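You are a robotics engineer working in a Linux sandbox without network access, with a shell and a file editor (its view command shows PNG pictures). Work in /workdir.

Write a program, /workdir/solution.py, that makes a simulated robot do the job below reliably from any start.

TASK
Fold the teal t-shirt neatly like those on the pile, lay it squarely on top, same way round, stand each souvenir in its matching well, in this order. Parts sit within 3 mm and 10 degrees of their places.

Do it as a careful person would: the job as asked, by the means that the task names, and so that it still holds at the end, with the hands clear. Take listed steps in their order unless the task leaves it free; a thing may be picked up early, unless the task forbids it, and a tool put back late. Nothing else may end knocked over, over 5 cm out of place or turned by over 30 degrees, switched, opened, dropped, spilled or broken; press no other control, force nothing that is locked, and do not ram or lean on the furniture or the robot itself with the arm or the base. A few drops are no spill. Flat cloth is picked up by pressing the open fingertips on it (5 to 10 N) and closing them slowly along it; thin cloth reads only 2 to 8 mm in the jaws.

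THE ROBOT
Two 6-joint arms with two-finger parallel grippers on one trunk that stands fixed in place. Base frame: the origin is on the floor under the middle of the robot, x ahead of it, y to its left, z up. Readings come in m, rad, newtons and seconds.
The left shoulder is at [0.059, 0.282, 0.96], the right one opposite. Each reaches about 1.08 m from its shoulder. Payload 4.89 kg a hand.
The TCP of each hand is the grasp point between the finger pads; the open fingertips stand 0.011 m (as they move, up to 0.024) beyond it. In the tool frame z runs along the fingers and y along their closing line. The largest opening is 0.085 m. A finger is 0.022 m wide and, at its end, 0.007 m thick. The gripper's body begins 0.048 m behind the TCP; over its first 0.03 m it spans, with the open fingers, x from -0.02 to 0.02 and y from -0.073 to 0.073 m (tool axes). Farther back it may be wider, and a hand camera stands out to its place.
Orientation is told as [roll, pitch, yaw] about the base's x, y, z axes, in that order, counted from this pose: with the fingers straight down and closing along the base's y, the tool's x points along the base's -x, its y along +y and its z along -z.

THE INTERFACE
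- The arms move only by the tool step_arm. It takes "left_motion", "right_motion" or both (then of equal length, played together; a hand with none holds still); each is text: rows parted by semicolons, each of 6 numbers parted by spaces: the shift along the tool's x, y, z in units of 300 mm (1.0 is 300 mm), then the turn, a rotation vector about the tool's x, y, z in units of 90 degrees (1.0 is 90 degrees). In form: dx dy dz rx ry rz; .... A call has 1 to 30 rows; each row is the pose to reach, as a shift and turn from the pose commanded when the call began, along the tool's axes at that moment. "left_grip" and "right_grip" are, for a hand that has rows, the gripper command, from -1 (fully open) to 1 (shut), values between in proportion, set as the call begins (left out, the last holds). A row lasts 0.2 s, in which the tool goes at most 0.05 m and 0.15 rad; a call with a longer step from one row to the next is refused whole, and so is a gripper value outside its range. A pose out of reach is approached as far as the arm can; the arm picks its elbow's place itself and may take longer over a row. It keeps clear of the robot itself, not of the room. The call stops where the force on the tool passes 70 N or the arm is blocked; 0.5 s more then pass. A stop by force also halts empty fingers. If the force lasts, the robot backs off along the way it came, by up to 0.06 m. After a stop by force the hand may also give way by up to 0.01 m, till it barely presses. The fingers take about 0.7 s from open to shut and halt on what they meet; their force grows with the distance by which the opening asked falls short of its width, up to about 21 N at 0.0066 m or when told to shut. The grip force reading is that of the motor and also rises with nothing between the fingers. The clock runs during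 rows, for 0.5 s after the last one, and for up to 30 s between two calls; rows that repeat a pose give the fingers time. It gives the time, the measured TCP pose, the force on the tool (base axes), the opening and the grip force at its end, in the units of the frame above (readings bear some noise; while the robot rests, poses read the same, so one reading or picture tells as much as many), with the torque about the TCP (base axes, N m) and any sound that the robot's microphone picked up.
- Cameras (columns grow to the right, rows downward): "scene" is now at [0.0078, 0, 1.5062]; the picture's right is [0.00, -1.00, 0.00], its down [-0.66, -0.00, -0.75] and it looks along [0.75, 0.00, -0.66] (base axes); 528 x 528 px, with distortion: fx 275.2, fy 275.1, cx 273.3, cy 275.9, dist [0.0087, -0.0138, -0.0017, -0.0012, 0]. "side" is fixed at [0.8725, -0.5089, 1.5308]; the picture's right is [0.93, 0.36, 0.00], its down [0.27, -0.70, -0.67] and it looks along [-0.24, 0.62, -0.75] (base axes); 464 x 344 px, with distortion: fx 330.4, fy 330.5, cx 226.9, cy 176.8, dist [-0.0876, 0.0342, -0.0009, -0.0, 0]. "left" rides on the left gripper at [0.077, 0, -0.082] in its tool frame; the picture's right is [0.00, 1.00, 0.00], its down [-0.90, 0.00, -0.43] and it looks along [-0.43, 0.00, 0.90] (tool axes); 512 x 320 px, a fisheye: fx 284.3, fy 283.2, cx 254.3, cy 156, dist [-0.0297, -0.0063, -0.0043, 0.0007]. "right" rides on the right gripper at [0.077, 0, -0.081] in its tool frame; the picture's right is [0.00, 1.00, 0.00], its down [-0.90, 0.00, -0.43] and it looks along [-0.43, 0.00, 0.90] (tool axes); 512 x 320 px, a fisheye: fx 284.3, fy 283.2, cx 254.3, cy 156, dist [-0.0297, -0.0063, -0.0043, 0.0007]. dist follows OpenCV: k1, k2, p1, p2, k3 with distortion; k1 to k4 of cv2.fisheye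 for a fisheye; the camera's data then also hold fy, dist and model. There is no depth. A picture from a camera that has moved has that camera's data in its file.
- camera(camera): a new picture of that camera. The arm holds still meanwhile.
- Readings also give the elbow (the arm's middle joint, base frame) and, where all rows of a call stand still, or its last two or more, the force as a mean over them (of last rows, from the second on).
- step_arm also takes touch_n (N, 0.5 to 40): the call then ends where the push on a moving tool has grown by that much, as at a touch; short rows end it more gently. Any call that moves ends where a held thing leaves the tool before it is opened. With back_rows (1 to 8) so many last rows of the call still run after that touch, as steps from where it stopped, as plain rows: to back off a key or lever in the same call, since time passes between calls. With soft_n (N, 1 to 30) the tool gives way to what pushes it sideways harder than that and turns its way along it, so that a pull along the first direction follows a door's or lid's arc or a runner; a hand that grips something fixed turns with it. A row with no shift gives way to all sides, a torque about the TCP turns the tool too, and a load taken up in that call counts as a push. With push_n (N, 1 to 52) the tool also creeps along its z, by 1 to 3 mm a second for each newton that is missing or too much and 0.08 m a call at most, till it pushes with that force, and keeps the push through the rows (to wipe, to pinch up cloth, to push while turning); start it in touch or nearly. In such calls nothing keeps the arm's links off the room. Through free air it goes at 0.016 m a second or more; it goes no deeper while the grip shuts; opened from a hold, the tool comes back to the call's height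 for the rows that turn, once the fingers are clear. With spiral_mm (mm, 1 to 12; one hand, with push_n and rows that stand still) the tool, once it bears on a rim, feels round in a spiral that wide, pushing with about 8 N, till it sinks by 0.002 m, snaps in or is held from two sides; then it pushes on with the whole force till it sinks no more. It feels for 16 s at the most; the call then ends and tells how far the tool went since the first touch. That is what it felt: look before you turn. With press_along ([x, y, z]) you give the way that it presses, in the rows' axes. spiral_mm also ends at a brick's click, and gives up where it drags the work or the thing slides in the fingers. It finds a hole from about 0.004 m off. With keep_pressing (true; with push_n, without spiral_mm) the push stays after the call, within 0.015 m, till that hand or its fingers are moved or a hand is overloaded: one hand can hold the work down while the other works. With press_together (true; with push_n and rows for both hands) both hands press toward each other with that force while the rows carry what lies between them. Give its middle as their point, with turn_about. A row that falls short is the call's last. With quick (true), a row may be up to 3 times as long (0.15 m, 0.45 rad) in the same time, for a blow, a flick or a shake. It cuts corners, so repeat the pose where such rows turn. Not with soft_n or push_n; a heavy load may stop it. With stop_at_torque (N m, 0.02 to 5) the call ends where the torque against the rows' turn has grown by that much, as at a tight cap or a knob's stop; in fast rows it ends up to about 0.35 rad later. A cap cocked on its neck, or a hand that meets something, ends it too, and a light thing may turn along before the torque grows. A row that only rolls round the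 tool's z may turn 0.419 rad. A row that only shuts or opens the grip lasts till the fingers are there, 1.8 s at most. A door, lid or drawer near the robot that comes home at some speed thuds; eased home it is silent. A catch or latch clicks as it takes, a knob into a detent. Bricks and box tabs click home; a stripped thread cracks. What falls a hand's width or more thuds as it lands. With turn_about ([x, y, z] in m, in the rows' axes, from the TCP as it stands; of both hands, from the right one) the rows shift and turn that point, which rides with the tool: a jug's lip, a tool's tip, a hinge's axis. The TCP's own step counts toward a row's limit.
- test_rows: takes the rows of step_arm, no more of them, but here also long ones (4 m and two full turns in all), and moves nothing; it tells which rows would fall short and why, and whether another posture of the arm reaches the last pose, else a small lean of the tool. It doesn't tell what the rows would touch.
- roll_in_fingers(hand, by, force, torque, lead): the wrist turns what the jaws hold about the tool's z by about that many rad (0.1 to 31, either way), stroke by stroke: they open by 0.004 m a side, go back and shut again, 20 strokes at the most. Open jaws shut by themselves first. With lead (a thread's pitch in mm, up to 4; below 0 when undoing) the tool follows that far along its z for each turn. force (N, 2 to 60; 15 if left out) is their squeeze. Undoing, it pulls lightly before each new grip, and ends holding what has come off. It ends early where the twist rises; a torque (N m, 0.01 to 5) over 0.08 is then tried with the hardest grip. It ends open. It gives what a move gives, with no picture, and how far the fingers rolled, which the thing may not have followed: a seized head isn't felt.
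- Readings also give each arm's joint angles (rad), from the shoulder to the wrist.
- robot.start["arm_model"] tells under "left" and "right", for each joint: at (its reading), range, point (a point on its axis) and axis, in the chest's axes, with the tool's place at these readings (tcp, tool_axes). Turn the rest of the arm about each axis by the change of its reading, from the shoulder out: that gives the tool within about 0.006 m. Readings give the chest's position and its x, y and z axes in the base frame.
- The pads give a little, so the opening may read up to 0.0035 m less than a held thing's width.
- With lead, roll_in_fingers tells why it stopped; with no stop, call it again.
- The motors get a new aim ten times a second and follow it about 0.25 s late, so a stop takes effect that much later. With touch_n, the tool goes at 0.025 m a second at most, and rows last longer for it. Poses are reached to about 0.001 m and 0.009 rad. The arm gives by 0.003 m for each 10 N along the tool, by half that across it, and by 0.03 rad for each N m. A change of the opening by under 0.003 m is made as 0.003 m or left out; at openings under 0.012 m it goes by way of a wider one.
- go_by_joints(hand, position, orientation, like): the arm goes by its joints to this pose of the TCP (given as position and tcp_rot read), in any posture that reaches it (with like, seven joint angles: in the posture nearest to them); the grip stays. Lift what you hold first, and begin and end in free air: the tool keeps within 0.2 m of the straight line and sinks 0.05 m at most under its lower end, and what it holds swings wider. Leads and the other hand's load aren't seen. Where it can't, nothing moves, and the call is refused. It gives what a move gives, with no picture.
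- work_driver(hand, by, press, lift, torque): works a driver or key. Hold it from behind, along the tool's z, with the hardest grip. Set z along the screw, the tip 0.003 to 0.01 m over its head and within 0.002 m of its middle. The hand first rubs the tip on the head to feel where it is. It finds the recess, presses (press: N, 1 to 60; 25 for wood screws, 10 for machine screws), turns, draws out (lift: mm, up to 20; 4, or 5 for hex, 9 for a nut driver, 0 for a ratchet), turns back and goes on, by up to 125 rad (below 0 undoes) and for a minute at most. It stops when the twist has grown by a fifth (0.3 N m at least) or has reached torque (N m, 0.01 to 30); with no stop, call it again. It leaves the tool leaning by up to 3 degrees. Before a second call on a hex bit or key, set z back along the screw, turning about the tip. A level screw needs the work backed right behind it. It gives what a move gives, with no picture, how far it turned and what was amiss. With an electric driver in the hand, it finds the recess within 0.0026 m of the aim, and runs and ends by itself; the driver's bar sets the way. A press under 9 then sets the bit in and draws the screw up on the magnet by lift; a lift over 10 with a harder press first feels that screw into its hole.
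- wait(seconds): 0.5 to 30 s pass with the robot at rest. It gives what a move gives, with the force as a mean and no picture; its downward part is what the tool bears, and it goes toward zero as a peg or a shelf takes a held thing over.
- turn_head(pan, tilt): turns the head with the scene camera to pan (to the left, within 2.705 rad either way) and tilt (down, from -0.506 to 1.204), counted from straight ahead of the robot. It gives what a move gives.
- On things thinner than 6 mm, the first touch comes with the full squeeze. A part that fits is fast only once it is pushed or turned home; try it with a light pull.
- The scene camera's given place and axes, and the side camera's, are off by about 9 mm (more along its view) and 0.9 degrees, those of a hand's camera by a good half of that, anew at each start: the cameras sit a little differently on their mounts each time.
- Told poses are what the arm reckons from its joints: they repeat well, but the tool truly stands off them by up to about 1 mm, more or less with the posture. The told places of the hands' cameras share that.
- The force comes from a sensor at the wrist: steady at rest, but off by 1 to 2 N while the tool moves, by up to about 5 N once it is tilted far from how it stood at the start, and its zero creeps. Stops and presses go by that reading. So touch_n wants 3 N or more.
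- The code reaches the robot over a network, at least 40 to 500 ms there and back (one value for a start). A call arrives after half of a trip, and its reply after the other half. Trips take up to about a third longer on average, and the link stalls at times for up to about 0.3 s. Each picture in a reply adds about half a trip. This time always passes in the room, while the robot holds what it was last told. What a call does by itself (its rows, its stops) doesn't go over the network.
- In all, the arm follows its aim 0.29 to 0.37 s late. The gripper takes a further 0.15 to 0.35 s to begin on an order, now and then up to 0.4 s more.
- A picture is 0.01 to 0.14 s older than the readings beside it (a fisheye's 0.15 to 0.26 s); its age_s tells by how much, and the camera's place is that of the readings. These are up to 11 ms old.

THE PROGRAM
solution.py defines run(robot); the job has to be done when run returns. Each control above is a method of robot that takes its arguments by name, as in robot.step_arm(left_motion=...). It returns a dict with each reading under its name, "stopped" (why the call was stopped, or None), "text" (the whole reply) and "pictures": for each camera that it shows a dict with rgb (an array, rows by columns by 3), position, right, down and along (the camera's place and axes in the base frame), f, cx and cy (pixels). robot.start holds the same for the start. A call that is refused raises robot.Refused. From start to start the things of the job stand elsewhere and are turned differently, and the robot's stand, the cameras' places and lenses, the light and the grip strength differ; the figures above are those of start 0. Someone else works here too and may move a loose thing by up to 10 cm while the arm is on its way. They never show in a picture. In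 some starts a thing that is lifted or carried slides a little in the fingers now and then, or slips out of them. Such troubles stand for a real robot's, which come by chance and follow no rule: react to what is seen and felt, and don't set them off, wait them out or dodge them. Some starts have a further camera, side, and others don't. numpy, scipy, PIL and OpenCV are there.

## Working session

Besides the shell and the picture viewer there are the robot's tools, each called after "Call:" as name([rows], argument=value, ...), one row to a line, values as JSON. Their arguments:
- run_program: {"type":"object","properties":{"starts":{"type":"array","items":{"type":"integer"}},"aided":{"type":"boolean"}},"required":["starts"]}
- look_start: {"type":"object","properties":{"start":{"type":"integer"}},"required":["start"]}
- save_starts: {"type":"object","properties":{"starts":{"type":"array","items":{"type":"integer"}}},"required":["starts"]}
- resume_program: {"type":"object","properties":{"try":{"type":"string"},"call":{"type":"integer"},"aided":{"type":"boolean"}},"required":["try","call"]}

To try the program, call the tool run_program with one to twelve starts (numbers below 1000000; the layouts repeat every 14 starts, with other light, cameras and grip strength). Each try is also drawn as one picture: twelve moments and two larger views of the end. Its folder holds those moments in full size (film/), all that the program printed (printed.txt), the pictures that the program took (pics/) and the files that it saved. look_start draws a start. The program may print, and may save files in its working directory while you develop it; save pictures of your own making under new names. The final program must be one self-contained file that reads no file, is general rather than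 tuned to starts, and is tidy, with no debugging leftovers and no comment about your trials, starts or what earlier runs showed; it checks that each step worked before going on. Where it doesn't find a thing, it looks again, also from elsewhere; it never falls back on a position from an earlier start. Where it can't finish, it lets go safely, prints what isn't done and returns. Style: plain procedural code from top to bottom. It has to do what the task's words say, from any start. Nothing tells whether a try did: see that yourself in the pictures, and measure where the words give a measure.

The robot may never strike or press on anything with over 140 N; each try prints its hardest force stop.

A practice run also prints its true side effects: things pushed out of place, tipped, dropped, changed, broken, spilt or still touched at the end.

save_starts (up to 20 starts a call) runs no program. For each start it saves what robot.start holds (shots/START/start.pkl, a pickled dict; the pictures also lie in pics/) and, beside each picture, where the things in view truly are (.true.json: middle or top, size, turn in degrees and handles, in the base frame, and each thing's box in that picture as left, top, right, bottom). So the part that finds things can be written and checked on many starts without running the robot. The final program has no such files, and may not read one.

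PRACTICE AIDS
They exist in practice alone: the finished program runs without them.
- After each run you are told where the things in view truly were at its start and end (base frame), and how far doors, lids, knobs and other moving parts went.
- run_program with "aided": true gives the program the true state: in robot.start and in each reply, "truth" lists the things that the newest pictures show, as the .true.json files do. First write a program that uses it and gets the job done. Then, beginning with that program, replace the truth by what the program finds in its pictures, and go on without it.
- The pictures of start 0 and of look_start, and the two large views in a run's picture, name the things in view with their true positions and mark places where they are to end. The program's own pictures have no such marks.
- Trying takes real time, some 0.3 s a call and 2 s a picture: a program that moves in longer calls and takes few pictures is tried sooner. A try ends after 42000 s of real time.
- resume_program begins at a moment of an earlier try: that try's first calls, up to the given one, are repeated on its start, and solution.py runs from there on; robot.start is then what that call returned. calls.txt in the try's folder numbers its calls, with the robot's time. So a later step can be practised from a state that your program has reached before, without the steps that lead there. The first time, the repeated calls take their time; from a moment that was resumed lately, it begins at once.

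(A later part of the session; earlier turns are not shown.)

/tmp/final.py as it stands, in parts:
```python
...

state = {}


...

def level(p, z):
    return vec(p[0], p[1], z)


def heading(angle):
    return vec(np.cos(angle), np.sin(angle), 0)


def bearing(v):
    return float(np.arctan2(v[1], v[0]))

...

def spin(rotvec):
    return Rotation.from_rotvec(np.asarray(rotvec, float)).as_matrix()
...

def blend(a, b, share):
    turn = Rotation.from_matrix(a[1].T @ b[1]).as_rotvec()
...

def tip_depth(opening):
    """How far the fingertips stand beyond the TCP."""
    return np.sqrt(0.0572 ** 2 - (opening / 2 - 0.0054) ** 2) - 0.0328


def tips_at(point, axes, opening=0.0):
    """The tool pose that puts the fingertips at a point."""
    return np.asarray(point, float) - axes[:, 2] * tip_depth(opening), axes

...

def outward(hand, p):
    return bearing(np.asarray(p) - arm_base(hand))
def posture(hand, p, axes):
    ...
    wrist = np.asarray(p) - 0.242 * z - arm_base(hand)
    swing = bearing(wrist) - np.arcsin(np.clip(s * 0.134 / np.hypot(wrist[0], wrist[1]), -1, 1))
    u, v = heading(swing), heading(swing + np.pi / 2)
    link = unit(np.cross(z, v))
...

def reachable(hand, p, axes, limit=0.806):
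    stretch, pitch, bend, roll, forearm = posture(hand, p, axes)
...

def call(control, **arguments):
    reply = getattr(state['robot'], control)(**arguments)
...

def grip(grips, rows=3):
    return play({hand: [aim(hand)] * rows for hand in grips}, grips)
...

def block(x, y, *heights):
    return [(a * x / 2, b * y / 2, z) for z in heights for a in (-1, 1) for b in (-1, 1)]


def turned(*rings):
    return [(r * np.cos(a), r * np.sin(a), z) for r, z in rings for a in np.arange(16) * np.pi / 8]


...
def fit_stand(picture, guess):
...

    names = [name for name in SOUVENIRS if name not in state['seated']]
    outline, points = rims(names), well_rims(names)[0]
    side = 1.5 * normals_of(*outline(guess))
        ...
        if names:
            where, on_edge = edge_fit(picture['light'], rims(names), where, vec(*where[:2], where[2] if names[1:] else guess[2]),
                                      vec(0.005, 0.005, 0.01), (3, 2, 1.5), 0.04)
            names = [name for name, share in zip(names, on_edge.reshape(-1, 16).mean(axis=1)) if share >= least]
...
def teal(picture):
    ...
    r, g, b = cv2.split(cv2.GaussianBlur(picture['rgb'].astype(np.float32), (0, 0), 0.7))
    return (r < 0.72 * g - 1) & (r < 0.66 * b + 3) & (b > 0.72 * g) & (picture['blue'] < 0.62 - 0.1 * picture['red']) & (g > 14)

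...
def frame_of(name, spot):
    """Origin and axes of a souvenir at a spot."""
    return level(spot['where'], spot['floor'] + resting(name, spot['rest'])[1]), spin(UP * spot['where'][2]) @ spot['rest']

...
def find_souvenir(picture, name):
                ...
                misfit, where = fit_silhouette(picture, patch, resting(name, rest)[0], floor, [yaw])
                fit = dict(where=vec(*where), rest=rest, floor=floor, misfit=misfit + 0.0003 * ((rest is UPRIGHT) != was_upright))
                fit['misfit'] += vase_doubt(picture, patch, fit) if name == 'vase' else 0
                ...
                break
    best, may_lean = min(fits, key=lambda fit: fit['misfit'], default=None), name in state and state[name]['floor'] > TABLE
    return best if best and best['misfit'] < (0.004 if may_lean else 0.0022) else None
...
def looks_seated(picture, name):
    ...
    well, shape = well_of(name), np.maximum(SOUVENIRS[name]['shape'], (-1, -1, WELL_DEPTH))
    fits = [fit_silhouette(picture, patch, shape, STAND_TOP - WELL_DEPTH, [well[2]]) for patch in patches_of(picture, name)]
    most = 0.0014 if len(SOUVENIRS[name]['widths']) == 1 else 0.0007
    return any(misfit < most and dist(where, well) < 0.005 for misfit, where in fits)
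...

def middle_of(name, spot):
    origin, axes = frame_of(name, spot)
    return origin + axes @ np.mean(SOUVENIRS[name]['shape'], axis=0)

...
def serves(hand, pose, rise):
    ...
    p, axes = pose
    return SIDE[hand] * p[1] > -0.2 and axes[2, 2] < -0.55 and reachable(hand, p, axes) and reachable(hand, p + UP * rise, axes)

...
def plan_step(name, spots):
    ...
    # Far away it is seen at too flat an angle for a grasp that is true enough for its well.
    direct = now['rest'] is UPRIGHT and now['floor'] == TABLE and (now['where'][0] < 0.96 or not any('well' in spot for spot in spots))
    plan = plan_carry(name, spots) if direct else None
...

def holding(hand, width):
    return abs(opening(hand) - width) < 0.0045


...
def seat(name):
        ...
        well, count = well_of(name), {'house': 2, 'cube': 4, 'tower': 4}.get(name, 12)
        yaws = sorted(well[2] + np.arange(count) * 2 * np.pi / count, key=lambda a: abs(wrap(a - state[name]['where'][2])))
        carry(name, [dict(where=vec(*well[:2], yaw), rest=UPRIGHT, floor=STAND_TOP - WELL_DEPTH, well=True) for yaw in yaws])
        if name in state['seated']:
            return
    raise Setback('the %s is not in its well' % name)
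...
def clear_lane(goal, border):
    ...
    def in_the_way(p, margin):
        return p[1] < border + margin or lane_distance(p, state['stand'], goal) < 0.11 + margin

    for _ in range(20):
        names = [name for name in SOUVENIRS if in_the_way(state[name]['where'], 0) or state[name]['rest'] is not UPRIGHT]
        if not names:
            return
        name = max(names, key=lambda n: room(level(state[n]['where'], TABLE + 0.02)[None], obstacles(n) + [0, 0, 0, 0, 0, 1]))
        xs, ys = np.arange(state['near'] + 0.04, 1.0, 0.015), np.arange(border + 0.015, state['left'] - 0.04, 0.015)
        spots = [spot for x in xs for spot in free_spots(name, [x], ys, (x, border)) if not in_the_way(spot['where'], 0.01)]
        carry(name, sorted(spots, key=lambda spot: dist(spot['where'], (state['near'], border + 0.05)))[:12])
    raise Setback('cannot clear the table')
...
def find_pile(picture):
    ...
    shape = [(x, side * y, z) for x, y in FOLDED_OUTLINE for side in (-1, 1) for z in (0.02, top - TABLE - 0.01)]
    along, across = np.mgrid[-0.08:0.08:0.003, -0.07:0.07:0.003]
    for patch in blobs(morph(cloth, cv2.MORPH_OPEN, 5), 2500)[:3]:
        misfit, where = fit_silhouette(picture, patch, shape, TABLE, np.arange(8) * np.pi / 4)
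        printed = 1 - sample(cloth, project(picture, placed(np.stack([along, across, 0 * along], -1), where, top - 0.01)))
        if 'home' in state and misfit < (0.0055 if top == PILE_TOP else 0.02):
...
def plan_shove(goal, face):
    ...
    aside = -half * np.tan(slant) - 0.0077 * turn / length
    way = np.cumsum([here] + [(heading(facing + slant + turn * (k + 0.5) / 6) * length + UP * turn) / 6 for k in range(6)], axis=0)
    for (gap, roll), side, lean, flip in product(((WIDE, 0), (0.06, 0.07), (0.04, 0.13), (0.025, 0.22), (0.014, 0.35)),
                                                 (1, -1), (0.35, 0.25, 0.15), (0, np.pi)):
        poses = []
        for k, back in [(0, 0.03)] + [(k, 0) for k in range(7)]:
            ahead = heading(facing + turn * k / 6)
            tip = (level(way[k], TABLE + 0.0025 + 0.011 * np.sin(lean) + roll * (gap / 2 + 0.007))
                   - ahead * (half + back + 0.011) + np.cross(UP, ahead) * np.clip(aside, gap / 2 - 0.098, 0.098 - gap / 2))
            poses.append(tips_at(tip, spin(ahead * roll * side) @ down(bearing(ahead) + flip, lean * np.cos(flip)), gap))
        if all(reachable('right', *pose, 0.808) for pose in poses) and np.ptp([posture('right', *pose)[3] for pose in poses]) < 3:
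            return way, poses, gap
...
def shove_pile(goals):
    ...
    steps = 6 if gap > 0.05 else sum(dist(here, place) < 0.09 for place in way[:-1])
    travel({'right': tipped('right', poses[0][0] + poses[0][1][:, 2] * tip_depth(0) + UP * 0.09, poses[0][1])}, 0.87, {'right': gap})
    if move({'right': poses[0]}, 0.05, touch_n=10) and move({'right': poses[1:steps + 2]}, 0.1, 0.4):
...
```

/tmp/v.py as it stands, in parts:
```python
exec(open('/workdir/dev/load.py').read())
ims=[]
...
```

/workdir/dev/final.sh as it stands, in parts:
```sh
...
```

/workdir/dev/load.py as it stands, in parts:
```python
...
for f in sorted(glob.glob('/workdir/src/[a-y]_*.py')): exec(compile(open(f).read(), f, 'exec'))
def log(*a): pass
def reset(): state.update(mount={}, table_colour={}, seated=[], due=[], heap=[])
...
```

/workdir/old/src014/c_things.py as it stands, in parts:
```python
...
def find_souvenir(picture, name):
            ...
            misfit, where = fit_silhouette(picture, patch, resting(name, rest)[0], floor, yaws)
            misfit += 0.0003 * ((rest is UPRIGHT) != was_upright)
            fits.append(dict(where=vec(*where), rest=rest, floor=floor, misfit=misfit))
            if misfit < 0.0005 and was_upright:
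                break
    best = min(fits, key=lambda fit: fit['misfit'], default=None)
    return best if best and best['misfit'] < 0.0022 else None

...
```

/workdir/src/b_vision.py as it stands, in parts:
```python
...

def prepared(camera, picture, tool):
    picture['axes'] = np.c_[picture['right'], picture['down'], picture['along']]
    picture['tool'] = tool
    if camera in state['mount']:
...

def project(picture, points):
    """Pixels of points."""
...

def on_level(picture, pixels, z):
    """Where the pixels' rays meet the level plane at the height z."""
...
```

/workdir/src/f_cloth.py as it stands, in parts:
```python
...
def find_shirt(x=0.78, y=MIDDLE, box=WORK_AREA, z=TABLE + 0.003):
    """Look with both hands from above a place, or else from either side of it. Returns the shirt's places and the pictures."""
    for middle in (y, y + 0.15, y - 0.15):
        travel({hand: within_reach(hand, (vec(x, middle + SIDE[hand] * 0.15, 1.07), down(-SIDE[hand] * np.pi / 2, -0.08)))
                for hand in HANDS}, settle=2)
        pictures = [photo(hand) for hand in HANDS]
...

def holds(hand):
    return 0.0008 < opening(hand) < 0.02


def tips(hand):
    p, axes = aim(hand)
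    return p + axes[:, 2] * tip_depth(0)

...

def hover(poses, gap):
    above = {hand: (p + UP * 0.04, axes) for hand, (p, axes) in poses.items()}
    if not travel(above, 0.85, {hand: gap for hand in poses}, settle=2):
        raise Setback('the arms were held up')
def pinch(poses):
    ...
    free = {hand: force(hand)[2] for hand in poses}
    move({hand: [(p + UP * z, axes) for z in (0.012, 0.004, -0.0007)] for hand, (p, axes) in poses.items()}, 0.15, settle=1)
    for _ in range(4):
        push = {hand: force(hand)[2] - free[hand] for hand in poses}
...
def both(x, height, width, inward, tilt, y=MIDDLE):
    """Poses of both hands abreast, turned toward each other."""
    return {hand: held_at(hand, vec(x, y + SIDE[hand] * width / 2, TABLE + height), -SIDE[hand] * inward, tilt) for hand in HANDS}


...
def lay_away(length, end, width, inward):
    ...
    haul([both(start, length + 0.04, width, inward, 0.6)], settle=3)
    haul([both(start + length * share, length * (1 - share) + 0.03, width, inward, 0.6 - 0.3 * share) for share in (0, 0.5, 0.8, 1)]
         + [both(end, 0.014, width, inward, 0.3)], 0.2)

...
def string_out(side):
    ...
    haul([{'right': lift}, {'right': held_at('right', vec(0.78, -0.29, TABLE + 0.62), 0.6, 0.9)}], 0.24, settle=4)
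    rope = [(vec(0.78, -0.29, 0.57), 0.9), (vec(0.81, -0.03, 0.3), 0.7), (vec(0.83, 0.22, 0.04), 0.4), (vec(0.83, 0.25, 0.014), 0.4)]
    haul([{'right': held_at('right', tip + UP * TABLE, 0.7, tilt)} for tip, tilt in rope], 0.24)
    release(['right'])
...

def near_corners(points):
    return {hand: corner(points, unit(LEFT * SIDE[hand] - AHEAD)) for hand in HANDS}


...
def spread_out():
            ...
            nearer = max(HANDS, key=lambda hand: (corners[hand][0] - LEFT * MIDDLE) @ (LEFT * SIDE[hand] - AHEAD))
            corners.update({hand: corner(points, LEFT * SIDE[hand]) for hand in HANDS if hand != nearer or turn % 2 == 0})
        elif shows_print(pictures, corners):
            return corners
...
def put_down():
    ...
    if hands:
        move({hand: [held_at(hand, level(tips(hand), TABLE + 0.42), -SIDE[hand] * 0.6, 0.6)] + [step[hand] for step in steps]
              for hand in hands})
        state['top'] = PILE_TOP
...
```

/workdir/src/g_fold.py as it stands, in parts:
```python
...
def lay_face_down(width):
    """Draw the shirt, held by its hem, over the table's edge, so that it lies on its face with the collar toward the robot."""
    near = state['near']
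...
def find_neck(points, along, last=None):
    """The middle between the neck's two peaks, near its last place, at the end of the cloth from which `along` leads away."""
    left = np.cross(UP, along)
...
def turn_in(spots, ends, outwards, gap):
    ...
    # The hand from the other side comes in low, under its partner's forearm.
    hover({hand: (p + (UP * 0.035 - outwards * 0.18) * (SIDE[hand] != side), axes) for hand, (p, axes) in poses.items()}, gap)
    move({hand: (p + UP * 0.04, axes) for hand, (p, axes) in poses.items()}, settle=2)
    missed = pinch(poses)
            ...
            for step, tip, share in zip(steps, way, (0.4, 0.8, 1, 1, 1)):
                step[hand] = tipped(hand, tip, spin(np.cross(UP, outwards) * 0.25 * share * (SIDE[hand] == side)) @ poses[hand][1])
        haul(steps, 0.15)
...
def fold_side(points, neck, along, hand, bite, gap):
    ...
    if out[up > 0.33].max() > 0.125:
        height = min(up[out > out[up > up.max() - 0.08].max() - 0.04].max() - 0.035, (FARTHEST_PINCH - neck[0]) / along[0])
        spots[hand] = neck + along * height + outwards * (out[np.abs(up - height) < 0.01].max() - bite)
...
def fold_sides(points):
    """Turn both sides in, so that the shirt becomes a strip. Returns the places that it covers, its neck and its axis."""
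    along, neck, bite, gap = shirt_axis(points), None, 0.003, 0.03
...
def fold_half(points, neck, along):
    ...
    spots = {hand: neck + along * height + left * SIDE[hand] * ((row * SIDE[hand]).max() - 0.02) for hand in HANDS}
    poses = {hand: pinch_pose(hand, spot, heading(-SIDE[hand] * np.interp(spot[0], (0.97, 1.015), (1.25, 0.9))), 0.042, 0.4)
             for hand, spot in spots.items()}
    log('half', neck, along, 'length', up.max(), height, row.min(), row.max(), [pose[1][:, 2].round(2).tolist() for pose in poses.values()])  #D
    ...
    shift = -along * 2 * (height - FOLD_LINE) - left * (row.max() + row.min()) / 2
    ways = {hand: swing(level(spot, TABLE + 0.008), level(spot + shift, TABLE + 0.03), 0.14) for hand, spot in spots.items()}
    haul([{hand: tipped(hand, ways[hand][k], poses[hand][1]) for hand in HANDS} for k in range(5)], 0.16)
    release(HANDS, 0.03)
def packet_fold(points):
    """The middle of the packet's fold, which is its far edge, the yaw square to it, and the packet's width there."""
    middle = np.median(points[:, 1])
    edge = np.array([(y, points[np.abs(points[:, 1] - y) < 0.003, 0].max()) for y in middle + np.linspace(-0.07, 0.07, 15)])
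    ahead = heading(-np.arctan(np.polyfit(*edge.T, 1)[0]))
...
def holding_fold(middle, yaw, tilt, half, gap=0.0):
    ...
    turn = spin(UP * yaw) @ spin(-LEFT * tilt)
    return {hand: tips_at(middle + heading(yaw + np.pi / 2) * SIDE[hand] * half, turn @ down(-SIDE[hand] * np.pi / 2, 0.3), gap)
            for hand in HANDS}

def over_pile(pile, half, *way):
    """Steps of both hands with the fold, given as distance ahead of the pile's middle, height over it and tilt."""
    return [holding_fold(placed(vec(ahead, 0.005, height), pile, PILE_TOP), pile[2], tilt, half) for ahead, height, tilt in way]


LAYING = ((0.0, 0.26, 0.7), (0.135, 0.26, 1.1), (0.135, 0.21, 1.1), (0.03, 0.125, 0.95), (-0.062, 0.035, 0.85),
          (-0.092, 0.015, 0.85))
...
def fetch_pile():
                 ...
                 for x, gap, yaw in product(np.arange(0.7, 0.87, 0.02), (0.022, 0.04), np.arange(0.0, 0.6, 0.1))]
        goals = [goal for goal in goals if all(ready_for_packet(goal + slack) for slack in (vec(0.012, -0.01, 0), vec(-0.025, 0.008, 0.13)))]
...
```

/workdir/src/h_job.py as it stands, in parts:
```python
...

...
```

```bash
cd /workdir && cp /tmp/final.py /tmp/before.py && python3 - <<'E'
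def sub(f,a,b):
    f='src/'+f; s=open(f).read(); assert s.count(a)==1,(f,a,s.count(a)); open(f,'w').write(s.replace(a,b))
f='c_things.py'
sub(f,'''            where, on_edge = edge_fit(picture['light'], rims(names), where, vec(*where[:2], where[2] if names[1:] else guess[2]),
                                      vec(0.005, 0.005, 0.01), (3, 2, 1.5), 0.04)''','''            likely, spread = vec(*where[:2], where[2] if names[1:] else guess[2]), vec(0.005, 0.005, 0.01)
            where, on_edge = edge_fit(picture['light'], rims(names), where, likely, spread, (3, 2, 1.5), 0.04)''')
sub(f,'''    return (r < 0.72 * g - 1) & (r < 0.66 * b + 3) & (b > 0.72 * g) & (picture['blue'] < 0.62 - 0.1 * picture['red']) & (g > 14)''','''    return ((r < 0.72 * g - 1) & (r < 0.66 * b + 3) & (b > 0.72 * g)
            & (picture['blue'] < 0.62 - 0.1 * picture['red']) & (g > 14))''')
sub(f,'''    return level(spot['where'], spot['floor'] + resting(name, spot['rest'])[1]), spin(UP * spot['where'][2]) @ spot['rest']''','''    origin = level(spot['where'], spot['floor'] + resting(name, spot['rest'])[1])
    return origin, spin(UP * spot['where'][2]) @ spot['rest']''')
sub(f,'''                fit = dict(where=vec(*where), rest=rest, floor=floor, misfit=misfit + 0.0003 * ((rest is UPRIGHT) != was_upright))''','''                misfit += 0.0003 * ((rest is UPRIGHT) != was_upright)
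                fit = dict(where=vec(*where), rest=rest, floor=floor, misfit=misfit)''')
sub(f,'''    best, may_lean = min(fits, key=lambda fit: fit['misfit'], default=None), name in state and state[name]['floor'] > TABLE''','''    best = min(fits, key=lambda fit: fit['misfit'], default=None)
    may_lean = name in state and state[name]['floor'] > TABLE''')
sub(f,'''STAND_TOP - WELL_DEPTH, [well[2]]) for patch in patches_of(picture, name)]''','''STAND_TOP - WELL_DEPTH, [well[2]])
            for patch in patches_of(picture, name)]''')
sub(f,'''def block(x, y, *heights):
''','''def block(x, y, *heights):
    """The corners of a rectangle, at each of these heights."""
''')
sub(f,'''def turned(*rings):
''','''def turned(*rings):
    """Points on rings given as (radius, height)."""
''')
f='d_carry.py'
sub(f,'''    return SIDE[hand] * p[1] > -0.2 and axes[2, 2] < -0.55 and reachable(hand, p, axes) and reachable(hand, p + UP * rise, axes)''','''    return (SIDE[hand] * p[1] > -0.2 and axes[2, 2] < -0.55
            and reachable(hand, p, axes) and reachable(hand, p + UP * rise, axes))''')
sub(f,'''    direct = now['rest'] is UPRIGHT and now['floor'] == TABLE and (now['where'][0] < 0.96 or not any('well' in spot for spot in spots))''','''    too_far = now['where'][0] >= 0.96 and any('well' in spot for spot in spots)
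    direct = now['rest'] is UPRIGHT and now['floor'] == TABLE and not too_far''')
sub(f,'''        yaws = sorted(well[2] + np.arange(count) * 2 * np.pi / count, key=lambda a: abs(wrap(a - state[name]['where'][2])))
        carry(name, [dict(where=vec(*well[:2], yaw), rest=UPRIGHT, floor=STAND_TOP - WELL_DEPTH, well=True) for yaw in yaws])''','''        yaws = sorted(well[2] + np.arange(count) * 2 * np.pi / count,
                      key=lambda yaw: abs(wrap(yaw - state[name]['where'][2])))
        carry(name, [dict(where=vec(*well[:2], yaw), rest=UPRIGHT, floor=STAND_TOP - WELL_DEPTH, well=True)
                     for yaw in yaws])''')
sub(f,'''        names = [name for name in SOUVENIRS if in_the_way(state[name]['where'], 0) or state[name]['rest'] is not UPRIGHT]''','''        names = [name for name in SOUVENIRS
                 if in_the_way(state[name]['where'], 0) or state[name]['rest'] is not UPRIGHT]''')
sub(f,'''        name = max(names, key=lambda n: room(level(state[n]['where'], TABLE + 0.02)[None], obstacles(n) + [0, 0, 0, 0, 0, 1]))''','''        name = max(names, key=freedom)''')
sub(f,'''lane_distance(p, state['stand'], goal) < 0.11 + margin

''','''lane_distance(p, state['stand'], goal) < 0.11 + margin

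    def freedom(name):
        return room(level(state[name]['where'], TABLE + 0.02)[None], obstacles(name) + [0, 0, 0, 0, 0, 1])

''')
sub(f,'''free_spots(name, [x], ys, (x, border)) if not in_the_way(spot['where'], 0.01)]''','''free_spots(name, [x], ys, (x, border))
                 if not in_the_way(spot['where'], 0.01)]''')
sub(f,'''def middle_of(name, spot):
''','''def middle_of(name, spot):
    """The middle of a souvenir at a spot."""
''')
sub(f,'''def holding(hand, width):
''','''def holding(hand, width):
    """Whether the fingers have closed on something of this width."""
''')
f='e_pile.py'
sub(f,'''        printed = 1 - sample(cloth, project(picture, placed(np.stack([along, across, 0 * along], -1), where, top - 0.01)))''','''        printed = 1 - sample(cloth, project(picture, placed(face, where, top - 0.01)))''')
sub(f,'''    along, across = np.mgrid[-0.08:0.08:0.003, -0.07:0.07:0.003]
''','''    along, across = np.mgrid[-0.08:0.08:0.003, -0.07:0.07:0.003]
    face = np.stack([along, across, 0 * along], -1)
''')
sub(f,'''    way = np.cumsum([here] + [(heading(facing + slant + turn * (k + 0.5) / 6) * length + UP * turn) / 6 for k in range(6)], axis=0)
    for (gap, roll), side, lean, flip in product(((WIDE, 0), (0.06, 0.07), (0.04, 0.13), (0.025, 0.22), (0.014, 0.35)),
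                                                 (1, -1), (0.35, 0.25, 0.15), (0, np.pi)):
        poses = []
''','''    legs = [(heading(facing + slant + turn * (k + 0.5) / 6) * length + UP * turn) / 6 for k in range(6)]
    way = np.cumsum([here] + legs, axis=0)
    stances = (WIDE, 0), (0.06, 0.07), (0.04, 0.13), (0.025, 0.22), (0.014, 0.35)
    for (gap, roll), side, lean, flip in product(stances, (1, -1), (0.35, 0.25, 0.15), (0, np.pi)):
        poses, offset = [], np.clip(aside, gap / 2 - 0.098, 0.098 - gap / 2)
''')
sub(f,'''np.cross(UP, ahead) * np.clip(aside, gap / 2 - 0.098, 0.098 - gap / 2))
            poses.append(tips_at(tip, spin(ahead * roll * side) @ down(bearing(ahead) + flip, lean * np.cos(flip)), gap))
        if all(reachable('right', *pose, 0.808) for pose in poses) and np.ptp([posture('right', *pose)[3] for pose in poses]) < 3:''','''np.cross(UP, ahead) * offset)
            axes = spin(ahead * roll * side) @ down(bearing(ahead) + flip, lean * np.cos(flip))
            poses.append(tips_at(tip, axes, gap))
        if (all(reachable('right', *pose, 0.808) for pose in poses)
                and np.ptp([posture('right', *pose)[3] for pose in poses]) < 3):''')
sub(f,'''    travel({'right': tipped('right', poses[0][0] + poses[0][1][:, 2] * tip_depth(0) + UP * 0.09, poses[0][1])}, 0.87, {'right': gap})''','''    p, axes = poses[0]
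    travel({'right': tipped('right', p + axes[:, 2] * tip_depth(0) + UP * 0.09, axes)}, 0.87, {'right': gap})''')
f='f_cloth.py'
sub(f,'''"""Look with both hands from above a place, or else from either side of it. Returns the shirt's places and the pictures."""''','''"""Look with both hands from above a place, or else from beside it. Returns the shirt's places and the pictures."""''')
sub(f,'''        travel({hand: within_reach(hand, (vec(x, middle + SIDE[hand] * 0.15, 1.07), down(-SIDE[hand] * np.pi / 2, -0.08)))
                for hand in HANDS}, settle=2)''','''        travel({hand: within_reach(hand, (vec(x, middle + side * 0.15, 1.07), down(-side * np.pi / 2, -0.08)))
                for hand, side in SIDE.items()}, settle=2)''')
sub(f,'''for hand, (p, axes) in poses.items()}, 0.15, settle=1)''','''for hand, (p, axes) in poses.items()},
         0.15, settle=1)''')
sub(f,'''-SIDE[hand] * inward, tilt) for hand in HANDS}''','''-SIDE[hand] * inward, tilt)
            for hand in HANDS}''')
sub(f,'''0.6 - 0.3 * share) for share in (0, 0.5, 0.8, 1)]
         + [both(end, 0.014, width, inward, 0.3)], 0.2)''','''0.6 - 0.3 * share)
          for share in (0, 0.5, 0.8, 1)] + [both(end, 0.014, width, inward, 0.3)], 0.2)''')
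sub(f,'''(vec(0.81, -0.03, 0.3), 0.7), (vec(0.83, 0.22''','''(vec(0.81, -0.03, 0.3), 0.7),
            (vec(0.83, 0.22''')
sub(f,'''corner(points, LEFT * SIDE[hand]) for hand in HANDS if hand != nearer or turn % 2 == 0})''','''corner(points, LEFT * SIDE[hand])
                            for hand in HANDS if hand != nearer or turn % 2 == 0})''')
sub(f,'''        move({hand: [held_at(hand, level(tips(hand), TABLE + 0.42), -SIDE[hand] * 0.6, 0.6)] + [step[hand] for step in steps]
              for hand in hands})''','''        lift = {hand: held_at(hand, level(tips(hand), TABLE + 0.42), -SIDE[hand] * 0.6, 0.6) for hand in hands}
        move({hand: [step[hand] for step in [lift] + steps] for hand in hands})''')
sub(f,'''def holds(hand):
''','''def holds(hand):
    """Whether there is cloth between the shut fingers."""
''')
sub(f,'''def tips(hand):
''','''def tips(hand):
    """Where the hand's fingertips are when shut."""
''')
sub(f,'''def hover(poses, gap):
''','''def hover(poses, gap):
    """Take the hands to just above their poses, with the fingers open by `gap`."""
''')
sub(f,'''def near_corners(points):
''','''def near_corners(points):
    """The cloth's left and right corners on the robot's side."""
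''')
f='g_fold.py'
sub(f,'''"""Draw the shirt, held by its hem, over the table's edge, so that it lies on its face with the collar toward the robot."""''','''"""Draw the shirt by its hem over the table's edge, so that it lies on its face, the collar toward the robot."""''')
sub(f,'''"""The middle between the neck's two peaks, near its last place, at the end of the cloth from which `along` leads away."""''','''"""The middle between the neck's two peaks, near its `last` place. `along` leads from there to the hem."""''')
sub(f,'''(SIDE[hand] != side), axes) for hand, (p, axes) in poses.items()}, gap)''','''(SIDE[hand] != side), axes)
           for hand, (p, axes) in poses.items()}, gap)''')
sub(f,'''                step[hand] = tipped(hand, tip, spin(np.cross(UP, outwards) * 0.25 * share * (SIDE[hand] == side)) @ poses[hand][1])''','''                lean = spin(np.cross(UP, outwards) * 0.25 * share * (SIDE[hand] == side))
                step[hand] = tipped(hand, tip, lean @ poses[hand][1])''')
sub(f,'''        height = min(up[out > out[up > up.max() - 0.08].max() - 0.04].max() - 0.035, (FARTHEST_PINCH - neck[0]) / along[0])''','''        hem = up[out > out[up > up.max() - 0.08].max() - 0.04].max()
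        height = min(hem - 0.035, (FARTHEST_PINCH - neck[0]) / along[0])''')
sub(f,'''"""Turn both sides in, so that the shirt becomes a strip. Returns the places that it covers, its neck and its axis."""''','''"""Turn the sides in till the shirt is a strip. Returns the places that it covers, its neck and its axis."""''')
sub(f,'''    poses = {hand: pinch_pose(hand, spot, heading(-SIDE[hand] * np.interp(spot[0], (0.97, 1.015), (1.25, 0.9))), 0.042, 0.4)
             for hand, spot in spots.items()}''','''    yaws = {hand: -SIDE[hand] * np.interp(spot[0], (0.97, 1.015), (1.25, 0.9)) for hand, spot in spots.items()}
    poses = {hand: pinch_pose(hand, spot, heading(yaws[hand]), 0.042, 0.4) for hand, spot in spots.items()}''')
sub(f,'''TABLE + 0.03), 0.14) for hand, spot in spots.items()}''','''TABLE + 0.03), 0.14)
            for hand, spot in spots.items()}''')
sub(f,'''    middle = np.median(points[:, 1])
    edge = np.array([(y, points[np.abs(points[:, 1] - y) < 0.003, 0].max()) for y in middle + np.linspace(-0.07, 0.07, 15)])''','''    ys = np.median(points[:, 1]) + np.linspace(-0.07, 0.07, 15)
    edge = np.array([(y, points[np.abs(points[:, 1] - y) < 0.003, 0].max()) for y in ys])''')
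sub(f,'''    return {hand: tips_at(middle + heading(yaw + np.pi / 2) * SIDE[hand] * half, turn @ down(-SIDE[hand] * np.pi / 2, 0.3), gap)
            for hand in HANDS}''','''    return {hand: tips_at(middle + heading(yaw + np.pi / 2) * side * half, turn @ down(-side * np.pi / 2, 0.3), gap)
            for hand, side in SIDE.items()}''')
sub(f,'''pile[2], tilt, half) for ahead, height, tilt in way]''','''pile[2], tilt, half)
            for ahead, height, tilt in way]''')
sub(f,'''        goals = [goal for goal in goals if all(ready_for_packet(goal + slack) for slack in (vec(0.012, -0.01, 0), vec(-0.025, 0.008, 0.13)))]''','''        slacks = vec(0.012, -0.01, 0), vec(-0.025, 0.008, 0.13)
        goals = [goal for goal in goals if all(ready_for_packet(goal + slack) for slack in slacks)]''')
sub(f,'''LAYING = ((0.0''','''# The fold's way while the hanging packet is laid down, its collar end first.
LAYING = ((0.0''')
f='a_base.py'
sub(f,'''def tip_depth(opening):''','''def tip_depth(gap):''')
sub(f,'''(opening / 2 - 0.0054)''','''(gap / 2 - 0.0054)''')
sub(f,'''def tips_at(point, axes, opening=0.0):''','''def tips_at(point, axes, gap=0.0):''')
sub(f,'''tip_depth(opening), axes''','''tip_depth(gap), axes''')
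sub(f,'''    swing = bearing(wrist)''','''    plane = bearing(wrist)''')
sub(f,'''heading(swing), heading(swing + np.pi / 2)''','''heading(plane), heading(plane + np.pi / 2)''')
for sig,doc in (('level(p, z)','The place p at the height z.'),('heading(angle)','The level direction at this angle to the left of straight ahead.'),('bearing(v)','The angle of a direction as seen from above.'),('spin(rotvec)','The matrix of a rotation vector.'),('blend(a, b, share)','The pose (position, axes) part of the way from a to b.'),('outward(hand, p)',"The bearing of a place from the arm's base."),('reachable(hand, p, axes, limit=0.806)','Whether the arm reaches a pose with its forearm clear of the table.'),('call(control, **arguments)',"Use one of the robot's controls and keep the readings."),('measured(hand)','The pose that the hand reads.'),('grip(grips, rows=3)','Set the openings (hand -> m) while the arms hold still.')):
    sub(f,'def %s:\n'%sig,'def %s:\n    """%s"""\n'%(sig,doc))
sub(f,"state = {}\n","# What is known so far: the last readings, the commanded poses and where the things are.\nstate = {}\n")
sub('b_vision.py','def prepared(camera, picture, tool):\n','def prepared(camera, picture, tool):\n    """Add the camera\'s axes, and the red, blue and light channels: log colours relative to the table\'s."""\n')
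sub('h_job.py','def run(robot):\n','def run(robot):\n    """Do the job, and print what could not be done."""\n')
E
bash dev/final.sh /tmp/final.py; awk 'length>120{print FILENAME": "FNR": "$0}' /tmp/final.py; grep -n "photo(" /tmp/final.py | grep -v "photo(hand)"; sed -n '/^def photo/,/^def remounted/p' /tmp/final.py
```

```text
246:def photo(camera):
1113:    return photo('right')
def photo(camera):
    """A new picture, with a hand camera's place corrected and the colours prepared."""
    picture = dict(call('camera', camera=camera)['pictures'][camera])
    return prepared(camera, picture, measured(camera) if camera in HANDS else None)


def prepared(camera, picture, tool):
    """Add the camera's axes, and the red, blue and light channels: log colours relative to the table's."""
    picture['axes'] = np.c_[picture['right'], picture['down'], picture['along']]
    picture['tool'] = tool
    if camera in state['mount']:
        picture = remounted(picture, state['mount'][camera])
    logs = np.log(cv2.GaussianBlur(picture['rgb'].astype(np.float32), (0, 0), 0.8) + 6)
    red, blue, light = logs[..., 0] - logs[..., 1], logs[..., 2] - logs[..., 1], logs[..., 1]
    table = (blue < -0.3) & (blue > -0.85) & (red > -0.05) & (red < 0.3) & (light > 4.2)
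    if table.sum() > 3000 or camera not in state['table_colour']:
        state['table_colour'][camera] = [np.median(channel[table]) for channel in (red, blue, light)]
    picture['red'], picture['blue'], picture['light'] = (
        channel - base for channel, base in zip((red, blue, light), state['table_colour'][camera]))
    return picture


def remounted(picture, error):
```

```bash
cd /workdir && python3 - <<'E'
def sub(f,a,b):
    s=open(f).read(); assert s.count(a)==1,(f,a,s.count(a)); open(f,'w').write(s.replace(a,b))
f='src/b_vision.py'
s=open(f).read()
old=s[s.index('def project('):s.index('def on_level(')]
open('dev/pinhole.py','w').write(old)
i=s.index('def photo('); j=s.index('def remounted(')
s=s[:i]+'''def photo(hand):
    """A new picture from a hand's camera."""
    picture = dict(call('camera', camera=hand)['pictures'][hand])
    keep(hand, picture)  #D
    if hand not in HANDS: return picture  #D
    return prepared(hand, picture, measured(hand))


def prepared(hand, picture, tool):
    """Correct the camera's place, and add the channels red, blue and light: log colours relative to the table's."""
    picture['axes'] = np.c_[picture['right'], picture['down'], picture['along']]
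    picture['tool'] = tool
    if hand in state['mount']:
        picture = remounted(picture, state['mount'][hand])
    logs = np.log(cv2.GaussianBlur(picture['rgb'].astype(np.float32), (0, 0), 0.8) + 6)
    red, blue, light = logs[..., 0] - logs[..., 1], logs[..., 2] - logs[..., 1], logs[..., 1]
    table = (blue < -0.3) & (blue > -0.85) & (red > -0.05) & (red < 0.3) & (light > 4.2)
    if table.sum() > 3000 or hand not in state['table_colour']:
        state['table_colour'][hand] = [np.median(channel[table]) for channel in (red, blue, light)]
    picture['red'], picture['blue'], picture['light'] = (
        channel - base for channel, base in zip((red, blue, light), state['table_colour'][hand]))
    return picture


'''+s[j:]
s=s.replace(old,'''def fisheye(picture, angle):
    """The factor by which the lens stretches an angle off its axis."""
    return np.polyval([*picture['dist'][::-1], 1], angle * angle)


def project(picture, points):
    """Pixels of points."""
    x, y, z = np.moveaxis((np.asarray(points, float) - picture['position']) @ picture['axes'], -1, 0)
    r = np.maximum(np.hypot(x, y), 1e-9)
    angle = np.minimum(np.arctan2(r, z), 1.5)
    scale = angle * fisheye(picture, angle) / r
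    return np.stack([picture['f'] * (x * scale) + picture['cx'], picture['fy'] * (y * scale) + picture['cy']], -1)


def rays(picture, pixels):
    """Directions of view of pixels."""
    pixels = np.asarray(pixels, float).reshape(-1, 2)
    flat = (pixels - [picture['cx'], picture['cy']]) / [picture['f'], picture['fy']]
    angle = r = np.maximum(np.linalg.norm(flat, axis=1), 1e-9)
    for _ in range(8):
        angle = r / fisheye(picture, angle)
    return np.c_[flat * (np.sin(angle) / r)[:, None], np.cos(angle)] @ picture['axes'].T


''')
open(f,'w').write(s)
sub('dev/load.py',"def log(*a): pass","exec(open('/workdir/dev/pinhole.py').read())\ndef log(*a): pass")
import pickle,glob
for f in sorted(glob.glob('runs/024_*/s001*.pkl'))+sorted(glob.glob('runs/024_*/s002*.pkl'))[:3]:
    p=pickle.load(open(f,'rb')); print(p['model'],p['dist'],p['rgb'].shape,p['f'])
import json
for f in sorted(glob.glob('shots/*/pics/*left.json'))[:40]:
    j=json.load(open(f)); print(j.get('model'),len(j['dist']),end='; ')
E
cat > dev/replay.py <<'E'
"""replay.py PROGRAM RUN OUT: run a built program on a kinematic stand-in that serves the pictures of a recorded try"""
import sys,glob,pickle,numpy as np,inspect,os
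ns={}; exec(compile(open(sys.argv[1]).read(),sys.argv[1],'exec'),ns); globals().update({k:ns[k] for k in ('HANDS','spin','down','Rotation','FINGERS_DOWN','tip_depth','TABLE','angle_between')})
P=[(os.path.basename(f)[:-4],pickle.load(open(f,'rb'))) for f in sorted(glob.glob('/workdir/runs/%s/s[0-9]*.pkl'%sys.argv[2]))]
out=open(sys.argv[3],'w')
class Fake:
    class Refused(Exception): pass
    def __init__(s):
        s.pose={h:ns['rest_pose'](h) for h in HANDS}; s.r={'t':0.0,'stopped':None,'text':''}; s.k=0
        for h in HANDS: s.r[h+'_grip_width']=0.0852; s.r[h+'_gripper_force']=0
        s.sync(); s.start=s.r
    def sync(s):
        for h in HANDS:
            p,R=s.pose[h]; s.r[h+'_position']=list(p); s.r[h+'_tcp_rot']=list(Rotation.from_matrix(R@FINGERS_DOWN).as_euler('xyz'))
            w=s.r[h+'_grip_width']; low=(p+R[:,2]*tip_depth(w))[2]-0.011*abs(R[2,0])-abs(R[2,1])*(w/2+0.004)
            s.r[h+'_force']=[0,0,max(0,TABLE+0.002-low)*3300]
    def camera(s,camera):
        c=[(np.linalg.norm(np.array(p['state'][camera+'_position'])-s.pose[camera][0])+0.002*i,s.k+i) for i,(n,p) in enumerate(P[s.k:s.k+12]) if n.endswith(camera)]
        if not c: raise SystemExit('out of pictures')
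        d,k=min(c); s.k=k+1; p=P[k][1]; print('camera',P[k][0],round(d,3),file=out)
        r=dict(s.r,pictures={camera:{a:b for a,b in p.items() if a not in('truth','mount','state')}})
        for key in ('_position','_tcp_rot','_grip_width'): r[camera+key]=p['state'][camera+key]
        return r
    def step_arm(s,**kw):
        s.r=dict(s.r); print(kw,file=out)
        for h in HANDS:
            if h+'_motion' not in kw: continue
            rows=np.array([[float(x) for x in row.split()] for row in kw[h+'_motion'].split(';')]); assert len(rows)<=30
            p0,R0=last=s.pose[h]; k=3 if kw.get('quick') else 1
            for row in rows:
                p=p0+R0@row[:3]*0.3; R=R0@spin(row[3:]*np.pi/2)
                assert np.linalg.norm(p-last[0])<=0.0501*k and angle_between(last[1],R)<=0.1501*k,(h,row); last=(p,R)
            s.pose[h]=last
            if h+'_grip' in kw:
                w=(1-kw[h+'_grip'])/2*0.085
                if w==0:
                    F={f.function:f.frame for f in inspect.stack(0)}
                    w=F['take'].f_locals['plan']['width'] if 'take' in F else 0.059 if 'slide_stand' in F else 0.003
                s.r[h+'_grip_width']=w
        s.sync(); return s.r
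ns['run'](Fake()); print('done',ns['state']['seated'])
E
bash dev/final.sh /tmp/final.py; for r in 30 37; do for v in before final; do (python3 dev/replay.py /tmp/$v.py 024_start$r /tmp/$v$r.txt 2>&1 | tail -4) & done; done; wait; wc -l /tmp/before3?.txt /tmp/final3?.txt; cmp /tmp/before30.txt /tmp/final30.txt; cmp /tmp/before37.txt /tmp/final37.txt; grep camera /tmp/final30.txt | tr '\n' ' ' | sed 's/camera //g'
```

```text
fisheye [-0.0297 -0.0063 -0.0043  0.0007] (320, 512, 3) 284.3
fisheye [-0.0297 -0.0063 -0.0043  0.0007] (320, 512, 3) 284.3
fisheye [-0.0297 -0.0063 -0.0043  0.0007] (320, 512, 3) 284.3
fisheye [-0.0297 -0.0063 -0.0043  0.0007] (320, 512, 3) 284.3
fisheye [-0.0297 -0.0063 -0.0043  0.0007] (320, 512, 3) 284.3
fisheye [-0.0297 -0.0063 -0.0043  0.0007] (320, 512, 3) 284.3
fisheye [-0.0297 -0.0063 -0.0043  0.0007] (320, 512, 3) 284.3
fisheye [-0.0297 -0.0063 -0.0043  0.0007] (320, 512, 3) 284.3
fisheye [-0.0297 -0.0063 -0.0043  0.0007] (320, 512, 3) 284.3
fisheye [-0.0297 -0.0063 -0.0043  0.0007] (320, 512, 3) 284.3
fisheye [-0.0297 -0.0063 -0.0043  0.0007] (320, 512, 3) 284.3
fisheye [-0.0297 -0.0063 -0.0043  0.0007] (320, 512, 3) 284.3
fisheye [-0.0297 -0.0063 -0.0043  0.0007] (320, 512, 3) 284.3
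fisheye [-0.0297 -0.0063 -0.0043  0.0007] (320, 512, 3) 284.3
fisheye [-0.0297 -0.0063 -0.0043  0.0007] (320, 512, 3) 284.3
fisheye 4; fisheye 4; fisheye 4; fisheye 4; fisheye 4; fisheye 4; fisheye 4; fisheye 4; fisheye 4; fisheye 4; fisheye 4; fisheye 4; fisheye 4; fisheye 4; done ['house', 'cube', 'vase', 'pawn', 'tower']
done ['house', 'cube', 'vase', 'pawn', 'tower']
done ['house', 'cube', 'vase', 'pawn', 'tower']
done ['house', 'cube', 'vase', 'pawn', 'tower']
   267 /tmp/before30.txt
   253 /tmp/before37.txt
   267 /tmp/final30.txt
   253 /tmp/final37.txt
  1040 total
s001_ready_left 0.0 s002_ready_right 0.001 s003_ready_left 0.0 s004_ready_right 0.0 s005_ready_left 0.001 s006_clear_left 0.0 s007_clear_left 0.006 s008_clear_left 0.001 s009_clear_left 0.014 s010_clear_left 0.003 s011_clear_left 0.017 s012_clear_left 0.002 s013_clear_left 0.007 s014_clear_left 0.001 s015_clear_left 0.006 s016_clear_left 0.001 s017_clear_left 0.001 s018_rope_left 0.0 s019_rope_right 0.001 s020_rope_right 0.001 s021_rope_left 0.001 s022_rope_right 0.002 s023_rope_left 0.001 s024_rope_right 0.001 s025_spread_left 0.001 s026_spread_right 0.001 s027_hem_left 0.002 s028_hem_right 0.002 s029_sides_left 0.001 s030_sides_right 0.001 s031_sides_left 0.0 s032_sides_right 0.001 s033_sides_left 0.0 s034_sides_right 0.001 s035_half_left 0.002 s036_half_right 0.001 s037_fetch_right 0.002 s038_fetch_right 0.001 s039_fetch_right 0.0 s042_result_right 0.005 s043_return_right 0.001 s044_return_right 0.002 s045_stand_left 0.002 s046_stand_left 0.001 s047_seat-house_left 0.002 s048_seat-house_left 0.001 s050_seat-house_left 0.007 s051_seat-cube_left 0.001 s052_seat-cube_left 0.003 s055_seat-cube_left 0.008 s056_seat-vase_left 0.0 s057_seat-vase_left 0.001 s059_seat-vase_left 0.007 s060_seat-pawn_left 0.002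 s061_seat-pawn_left 0.001 s063_seat-pawn_left 0.007 s064_seat-tower_left 0.002 s065_seat-tower_left 0.001 s067_seat-tower_left 0.007 
```

```bash
cd /workdir && bash dev/final.sh && cp solution.py old/final025.py && cp -r src old/src025 && sed -n '/^def pinch_corners/,/^def tipped/p;/^def spread_out/,/^def swing/p;/^def get_ready/,$p' solution.py
```

```text
def pinch_corners(corners, bite, gap):
    """Pinch tips of the cloth (hand -> tip and inward direction), each after a look from close by."""
    def pose(hand, depth):
        tip, inward = corners[hand]
        return pinch_pose(hand, tip + inward * depth, inward, gap)

    corners, misses = dict(corners), 0
    for _ in range(4):
        hover({hand: pose(hand, bite) for hand in corners}, gap)
        moved = False
        for hand, (tip, inward) in corners.items():
            points = cloth_points([photo(hand)], square_round(tip, 0.07))
            if not len(points):
                raise Setback('the shirt is no longer where it was')
            corners[hand] = corner(points, -inward)[0], inward
            moved |= dist(corners[hand][0], tip) > 0.04
        if not moved:
            missed = pinch({hand: pose(hand, bite + 0.005 * misses) for hand in corners})
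            if not missed:
                return
            corners, misses = {hand: corners[hand] for hand in missed}, misses + 1
    raise Setback('cannot pinch the shirt')


def tipped(hand, tip, axes):
def spread_out():
    """Lay the shirt out by two tips, again and again, till it lies face up with its hem toward the robot.

    Returns the corners of the hem.
    """
    corners = string_out(SIDE['left'])
    for turn in range(5):
        apart = dist(corners['left'][0], corners['right'][0])
        pinch_corners(corners, 0.009, 0.034)
        width = draw_taut(0.78, 0.39, min(apart, 0.53) - 0.03, 0.58, 1.0, 0.5)
        if width < 0.42:
            break
        lay_away(0.35, state['near'] + 0.41, width, 0.6)
        release(HANDS)
        points, pictures = find_shirt()
        corners = near_corners(points)
        if not shows_hem(points):
            # The next tips are the two outermost ones or, in turn, a near corner and the tip across from it.
            nearer = max(HANDS, key=lambda hand: (corners[hand][0] - LEFT * MIDDLE) @ (LEFT * SIDE[hand] - AHEAD))
            corners.update({hand: corner(points, LEFT * SIDE[hand])
                            for hand in HANDS if hand != nearer or turn % 2 == 0})
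        elif shows_print(pictures, corners):
            return corners
        else:
            # Strung out by its other sleeve, it comes to lie the other way up.
            corners = string_out(SIDE['right'])
    raise Setback('the shirt stays tangled')


def take_hem(corners):
    """Hold the shirt up by the corners of its hem. Returns how far apart the hands are."""
    apart = dist(corners['left'][0], corners['right'][0])
    pinch_corners(corners, 0.005, 0.03)
    haul([both(0.76, 0.25, apart - 0.035, 0.7, 0.4)])
    return draw_taut(0.7, 0.53, apart - 0.035, 0.36, 0.7, 0.7)


def put_down():
    """Lower whatever the hands hold onto the middle of the table, clear of the pile, and let go."""
    hands = [hand for hand in HANDS if holds(hand)]
    width = min(dist(tips('left'), tips('right')), 0.26) * (len(hands) == 2)
    steps = [both(0.8, height, width, 0.6, 0.6, MIDDLE + 0.09 * ('home' in state)) for height in (0.42, 0.05)]
    if len(hands) == 1:
        make_way(*hands)
    if hands:
        lift = {hand: held_at(hand, level(tips(hand), TABLE + 0.42), -SIDE[hand] * 0.6, 0.6) for hand in hands}
        move({hand: [step[hand] for step in [lift] + steps] for hand in hands})
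        state['top'] = PILE_TOP
    release(HANDS)


# ---------------------------------------------------------------- folding

# From the neck to the hem, and to the cross fold, which leaves the hem's half a little shorter so that it stays hidden.
SHIRT_LENGTH, FOLD_LINE = 0.48, 0.247
# Beyond this x a forearm comes too near the table while it turns a side in.
FARTHEST_PINCH = 1.03


def swing(start, end, rise):
def get_ready():
    """Measure the hand cameras, the table and all that is on it."""
    move({hand: (vec(0.66, 0.3 * SIDE[hand], 1.08), down(0, 0.5)) for hand in HANDS}, 0.35, 1.3,
         {hand: WIDE for hand in HANDS}, settle=2)
    first = {hand: photo(hand) for hand in HANDS}
    state['mount'] = {hand: mount_error(first[hand], opening(hand))[0] for hand in HANDS}
    state['left'] = table_reach(remounted(first['left'], state['mount']['left']), (0.8, 1.0, 0.1, 0.85), LEFT)
    points, pictures = find_shirt(y=-0.1)
    state['near'] = -table_reach(pictures[0], (0.45, 0.8, -0.2, 0.2), -AHEAD)
    state['heap'] = np.unique(np.round(points[:, :2] / 0.016), axis=0) * 0.016
    survey([*SOUVENIRS, 'stand'])
    state['stand_home'] = state['stand']


def clear_table():
    """Make room for the shirt: the souvenirs and the stand go to the left."""
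    goal = vec(0.93, max(0.355, state['stand'][1]), state['stand'][2])
    clear_lane(goal, 0.29)
    slide_stand(goal, 0.02)
    state['heap'] = []


def fold_and_pile(last_try):
    """Open the shirt out, fold it and lay it on the pile. On the last try it goes there even if it is not neat."""
    width = take_hem(spread_out())
    lay_face_down(width)
    points, _ = find_shirt()
    if not lies_spread(points) and not last_try:
        raise Setback('the shirt does not lie flat')
    strip = fold_sides(points)
    fold_half(*strip)
    points, _ = find_shirt(x=0.72, z=TABLE + 0.012)
    neat = is_neat(points)
    if neat or last_try:
        state['border'] = points[:, 1].min() - 0.01
        fetch_pile()
        lay_on_pile(points)
        if not lies_squarely(view_of_pile(state['pile']), state['pile']):
            raise Setback('the shirt does not lie squarely on the pile')
    if not neat:
        raise Setback('the shirt is not folded neatly')


def trouble_with(step, *arguments):
    """Do a step. Returns why it failed, or None."""
    try:
        step(*arguments)
    except (Setback, state['robot'].Refused) as trouble:
        return str(trouble)
    except (ValueError, IndexError):
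        return 'what the cameras show cannot be measured'
    return None


def do_shirt():
    """Fold the shirt onto the pile, starting over after a setback as long as it is not on the pile."""
    clear_table()
    for last_try in (False, False, True):
        trouble = trouble_with(fold_and_pile, last_try)
        if not trouble:
            return
        put_down()
        if state['top'] > PILE_TOP:
            break
        if 'home' in state:
            return_pile()
    raise Setback(trouble)


def run(robot):
    """Do the job, and print what could not be done."""
    state.update(robot=robot, reading=robot.start, mount={}, table_colour={}, seated=[], heap=[], top=PILE_TOP)
    state['aim'] = {hand: measured(hand) for hand in HANDS}
    trouble = trouble_with(get_ready)
    if trouble:
        print('Not done: the shirt and the souvenirs;', trouble)
        return
    troubles = {'the shirt': trouble_with(do_shirt)}
    if 'home' in state:
        troubles['the pile'] = trouble_with(return_pile)
    troubles['the stand'] = trouble_with(slide_stand, state['stand_home'], 0.006)
    for name in SOUVENIRS:
        troubles['the ' + name] = trouble_with(seat, name)
    travel({hand: rest_pose(hand) for hand in HANDS}, 0.9, {hand: WIDE for hand in HANDS})
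    for what, trouble in troubles.items():
        if trouble:
            print('Not done:', what + ';', trouble)
```

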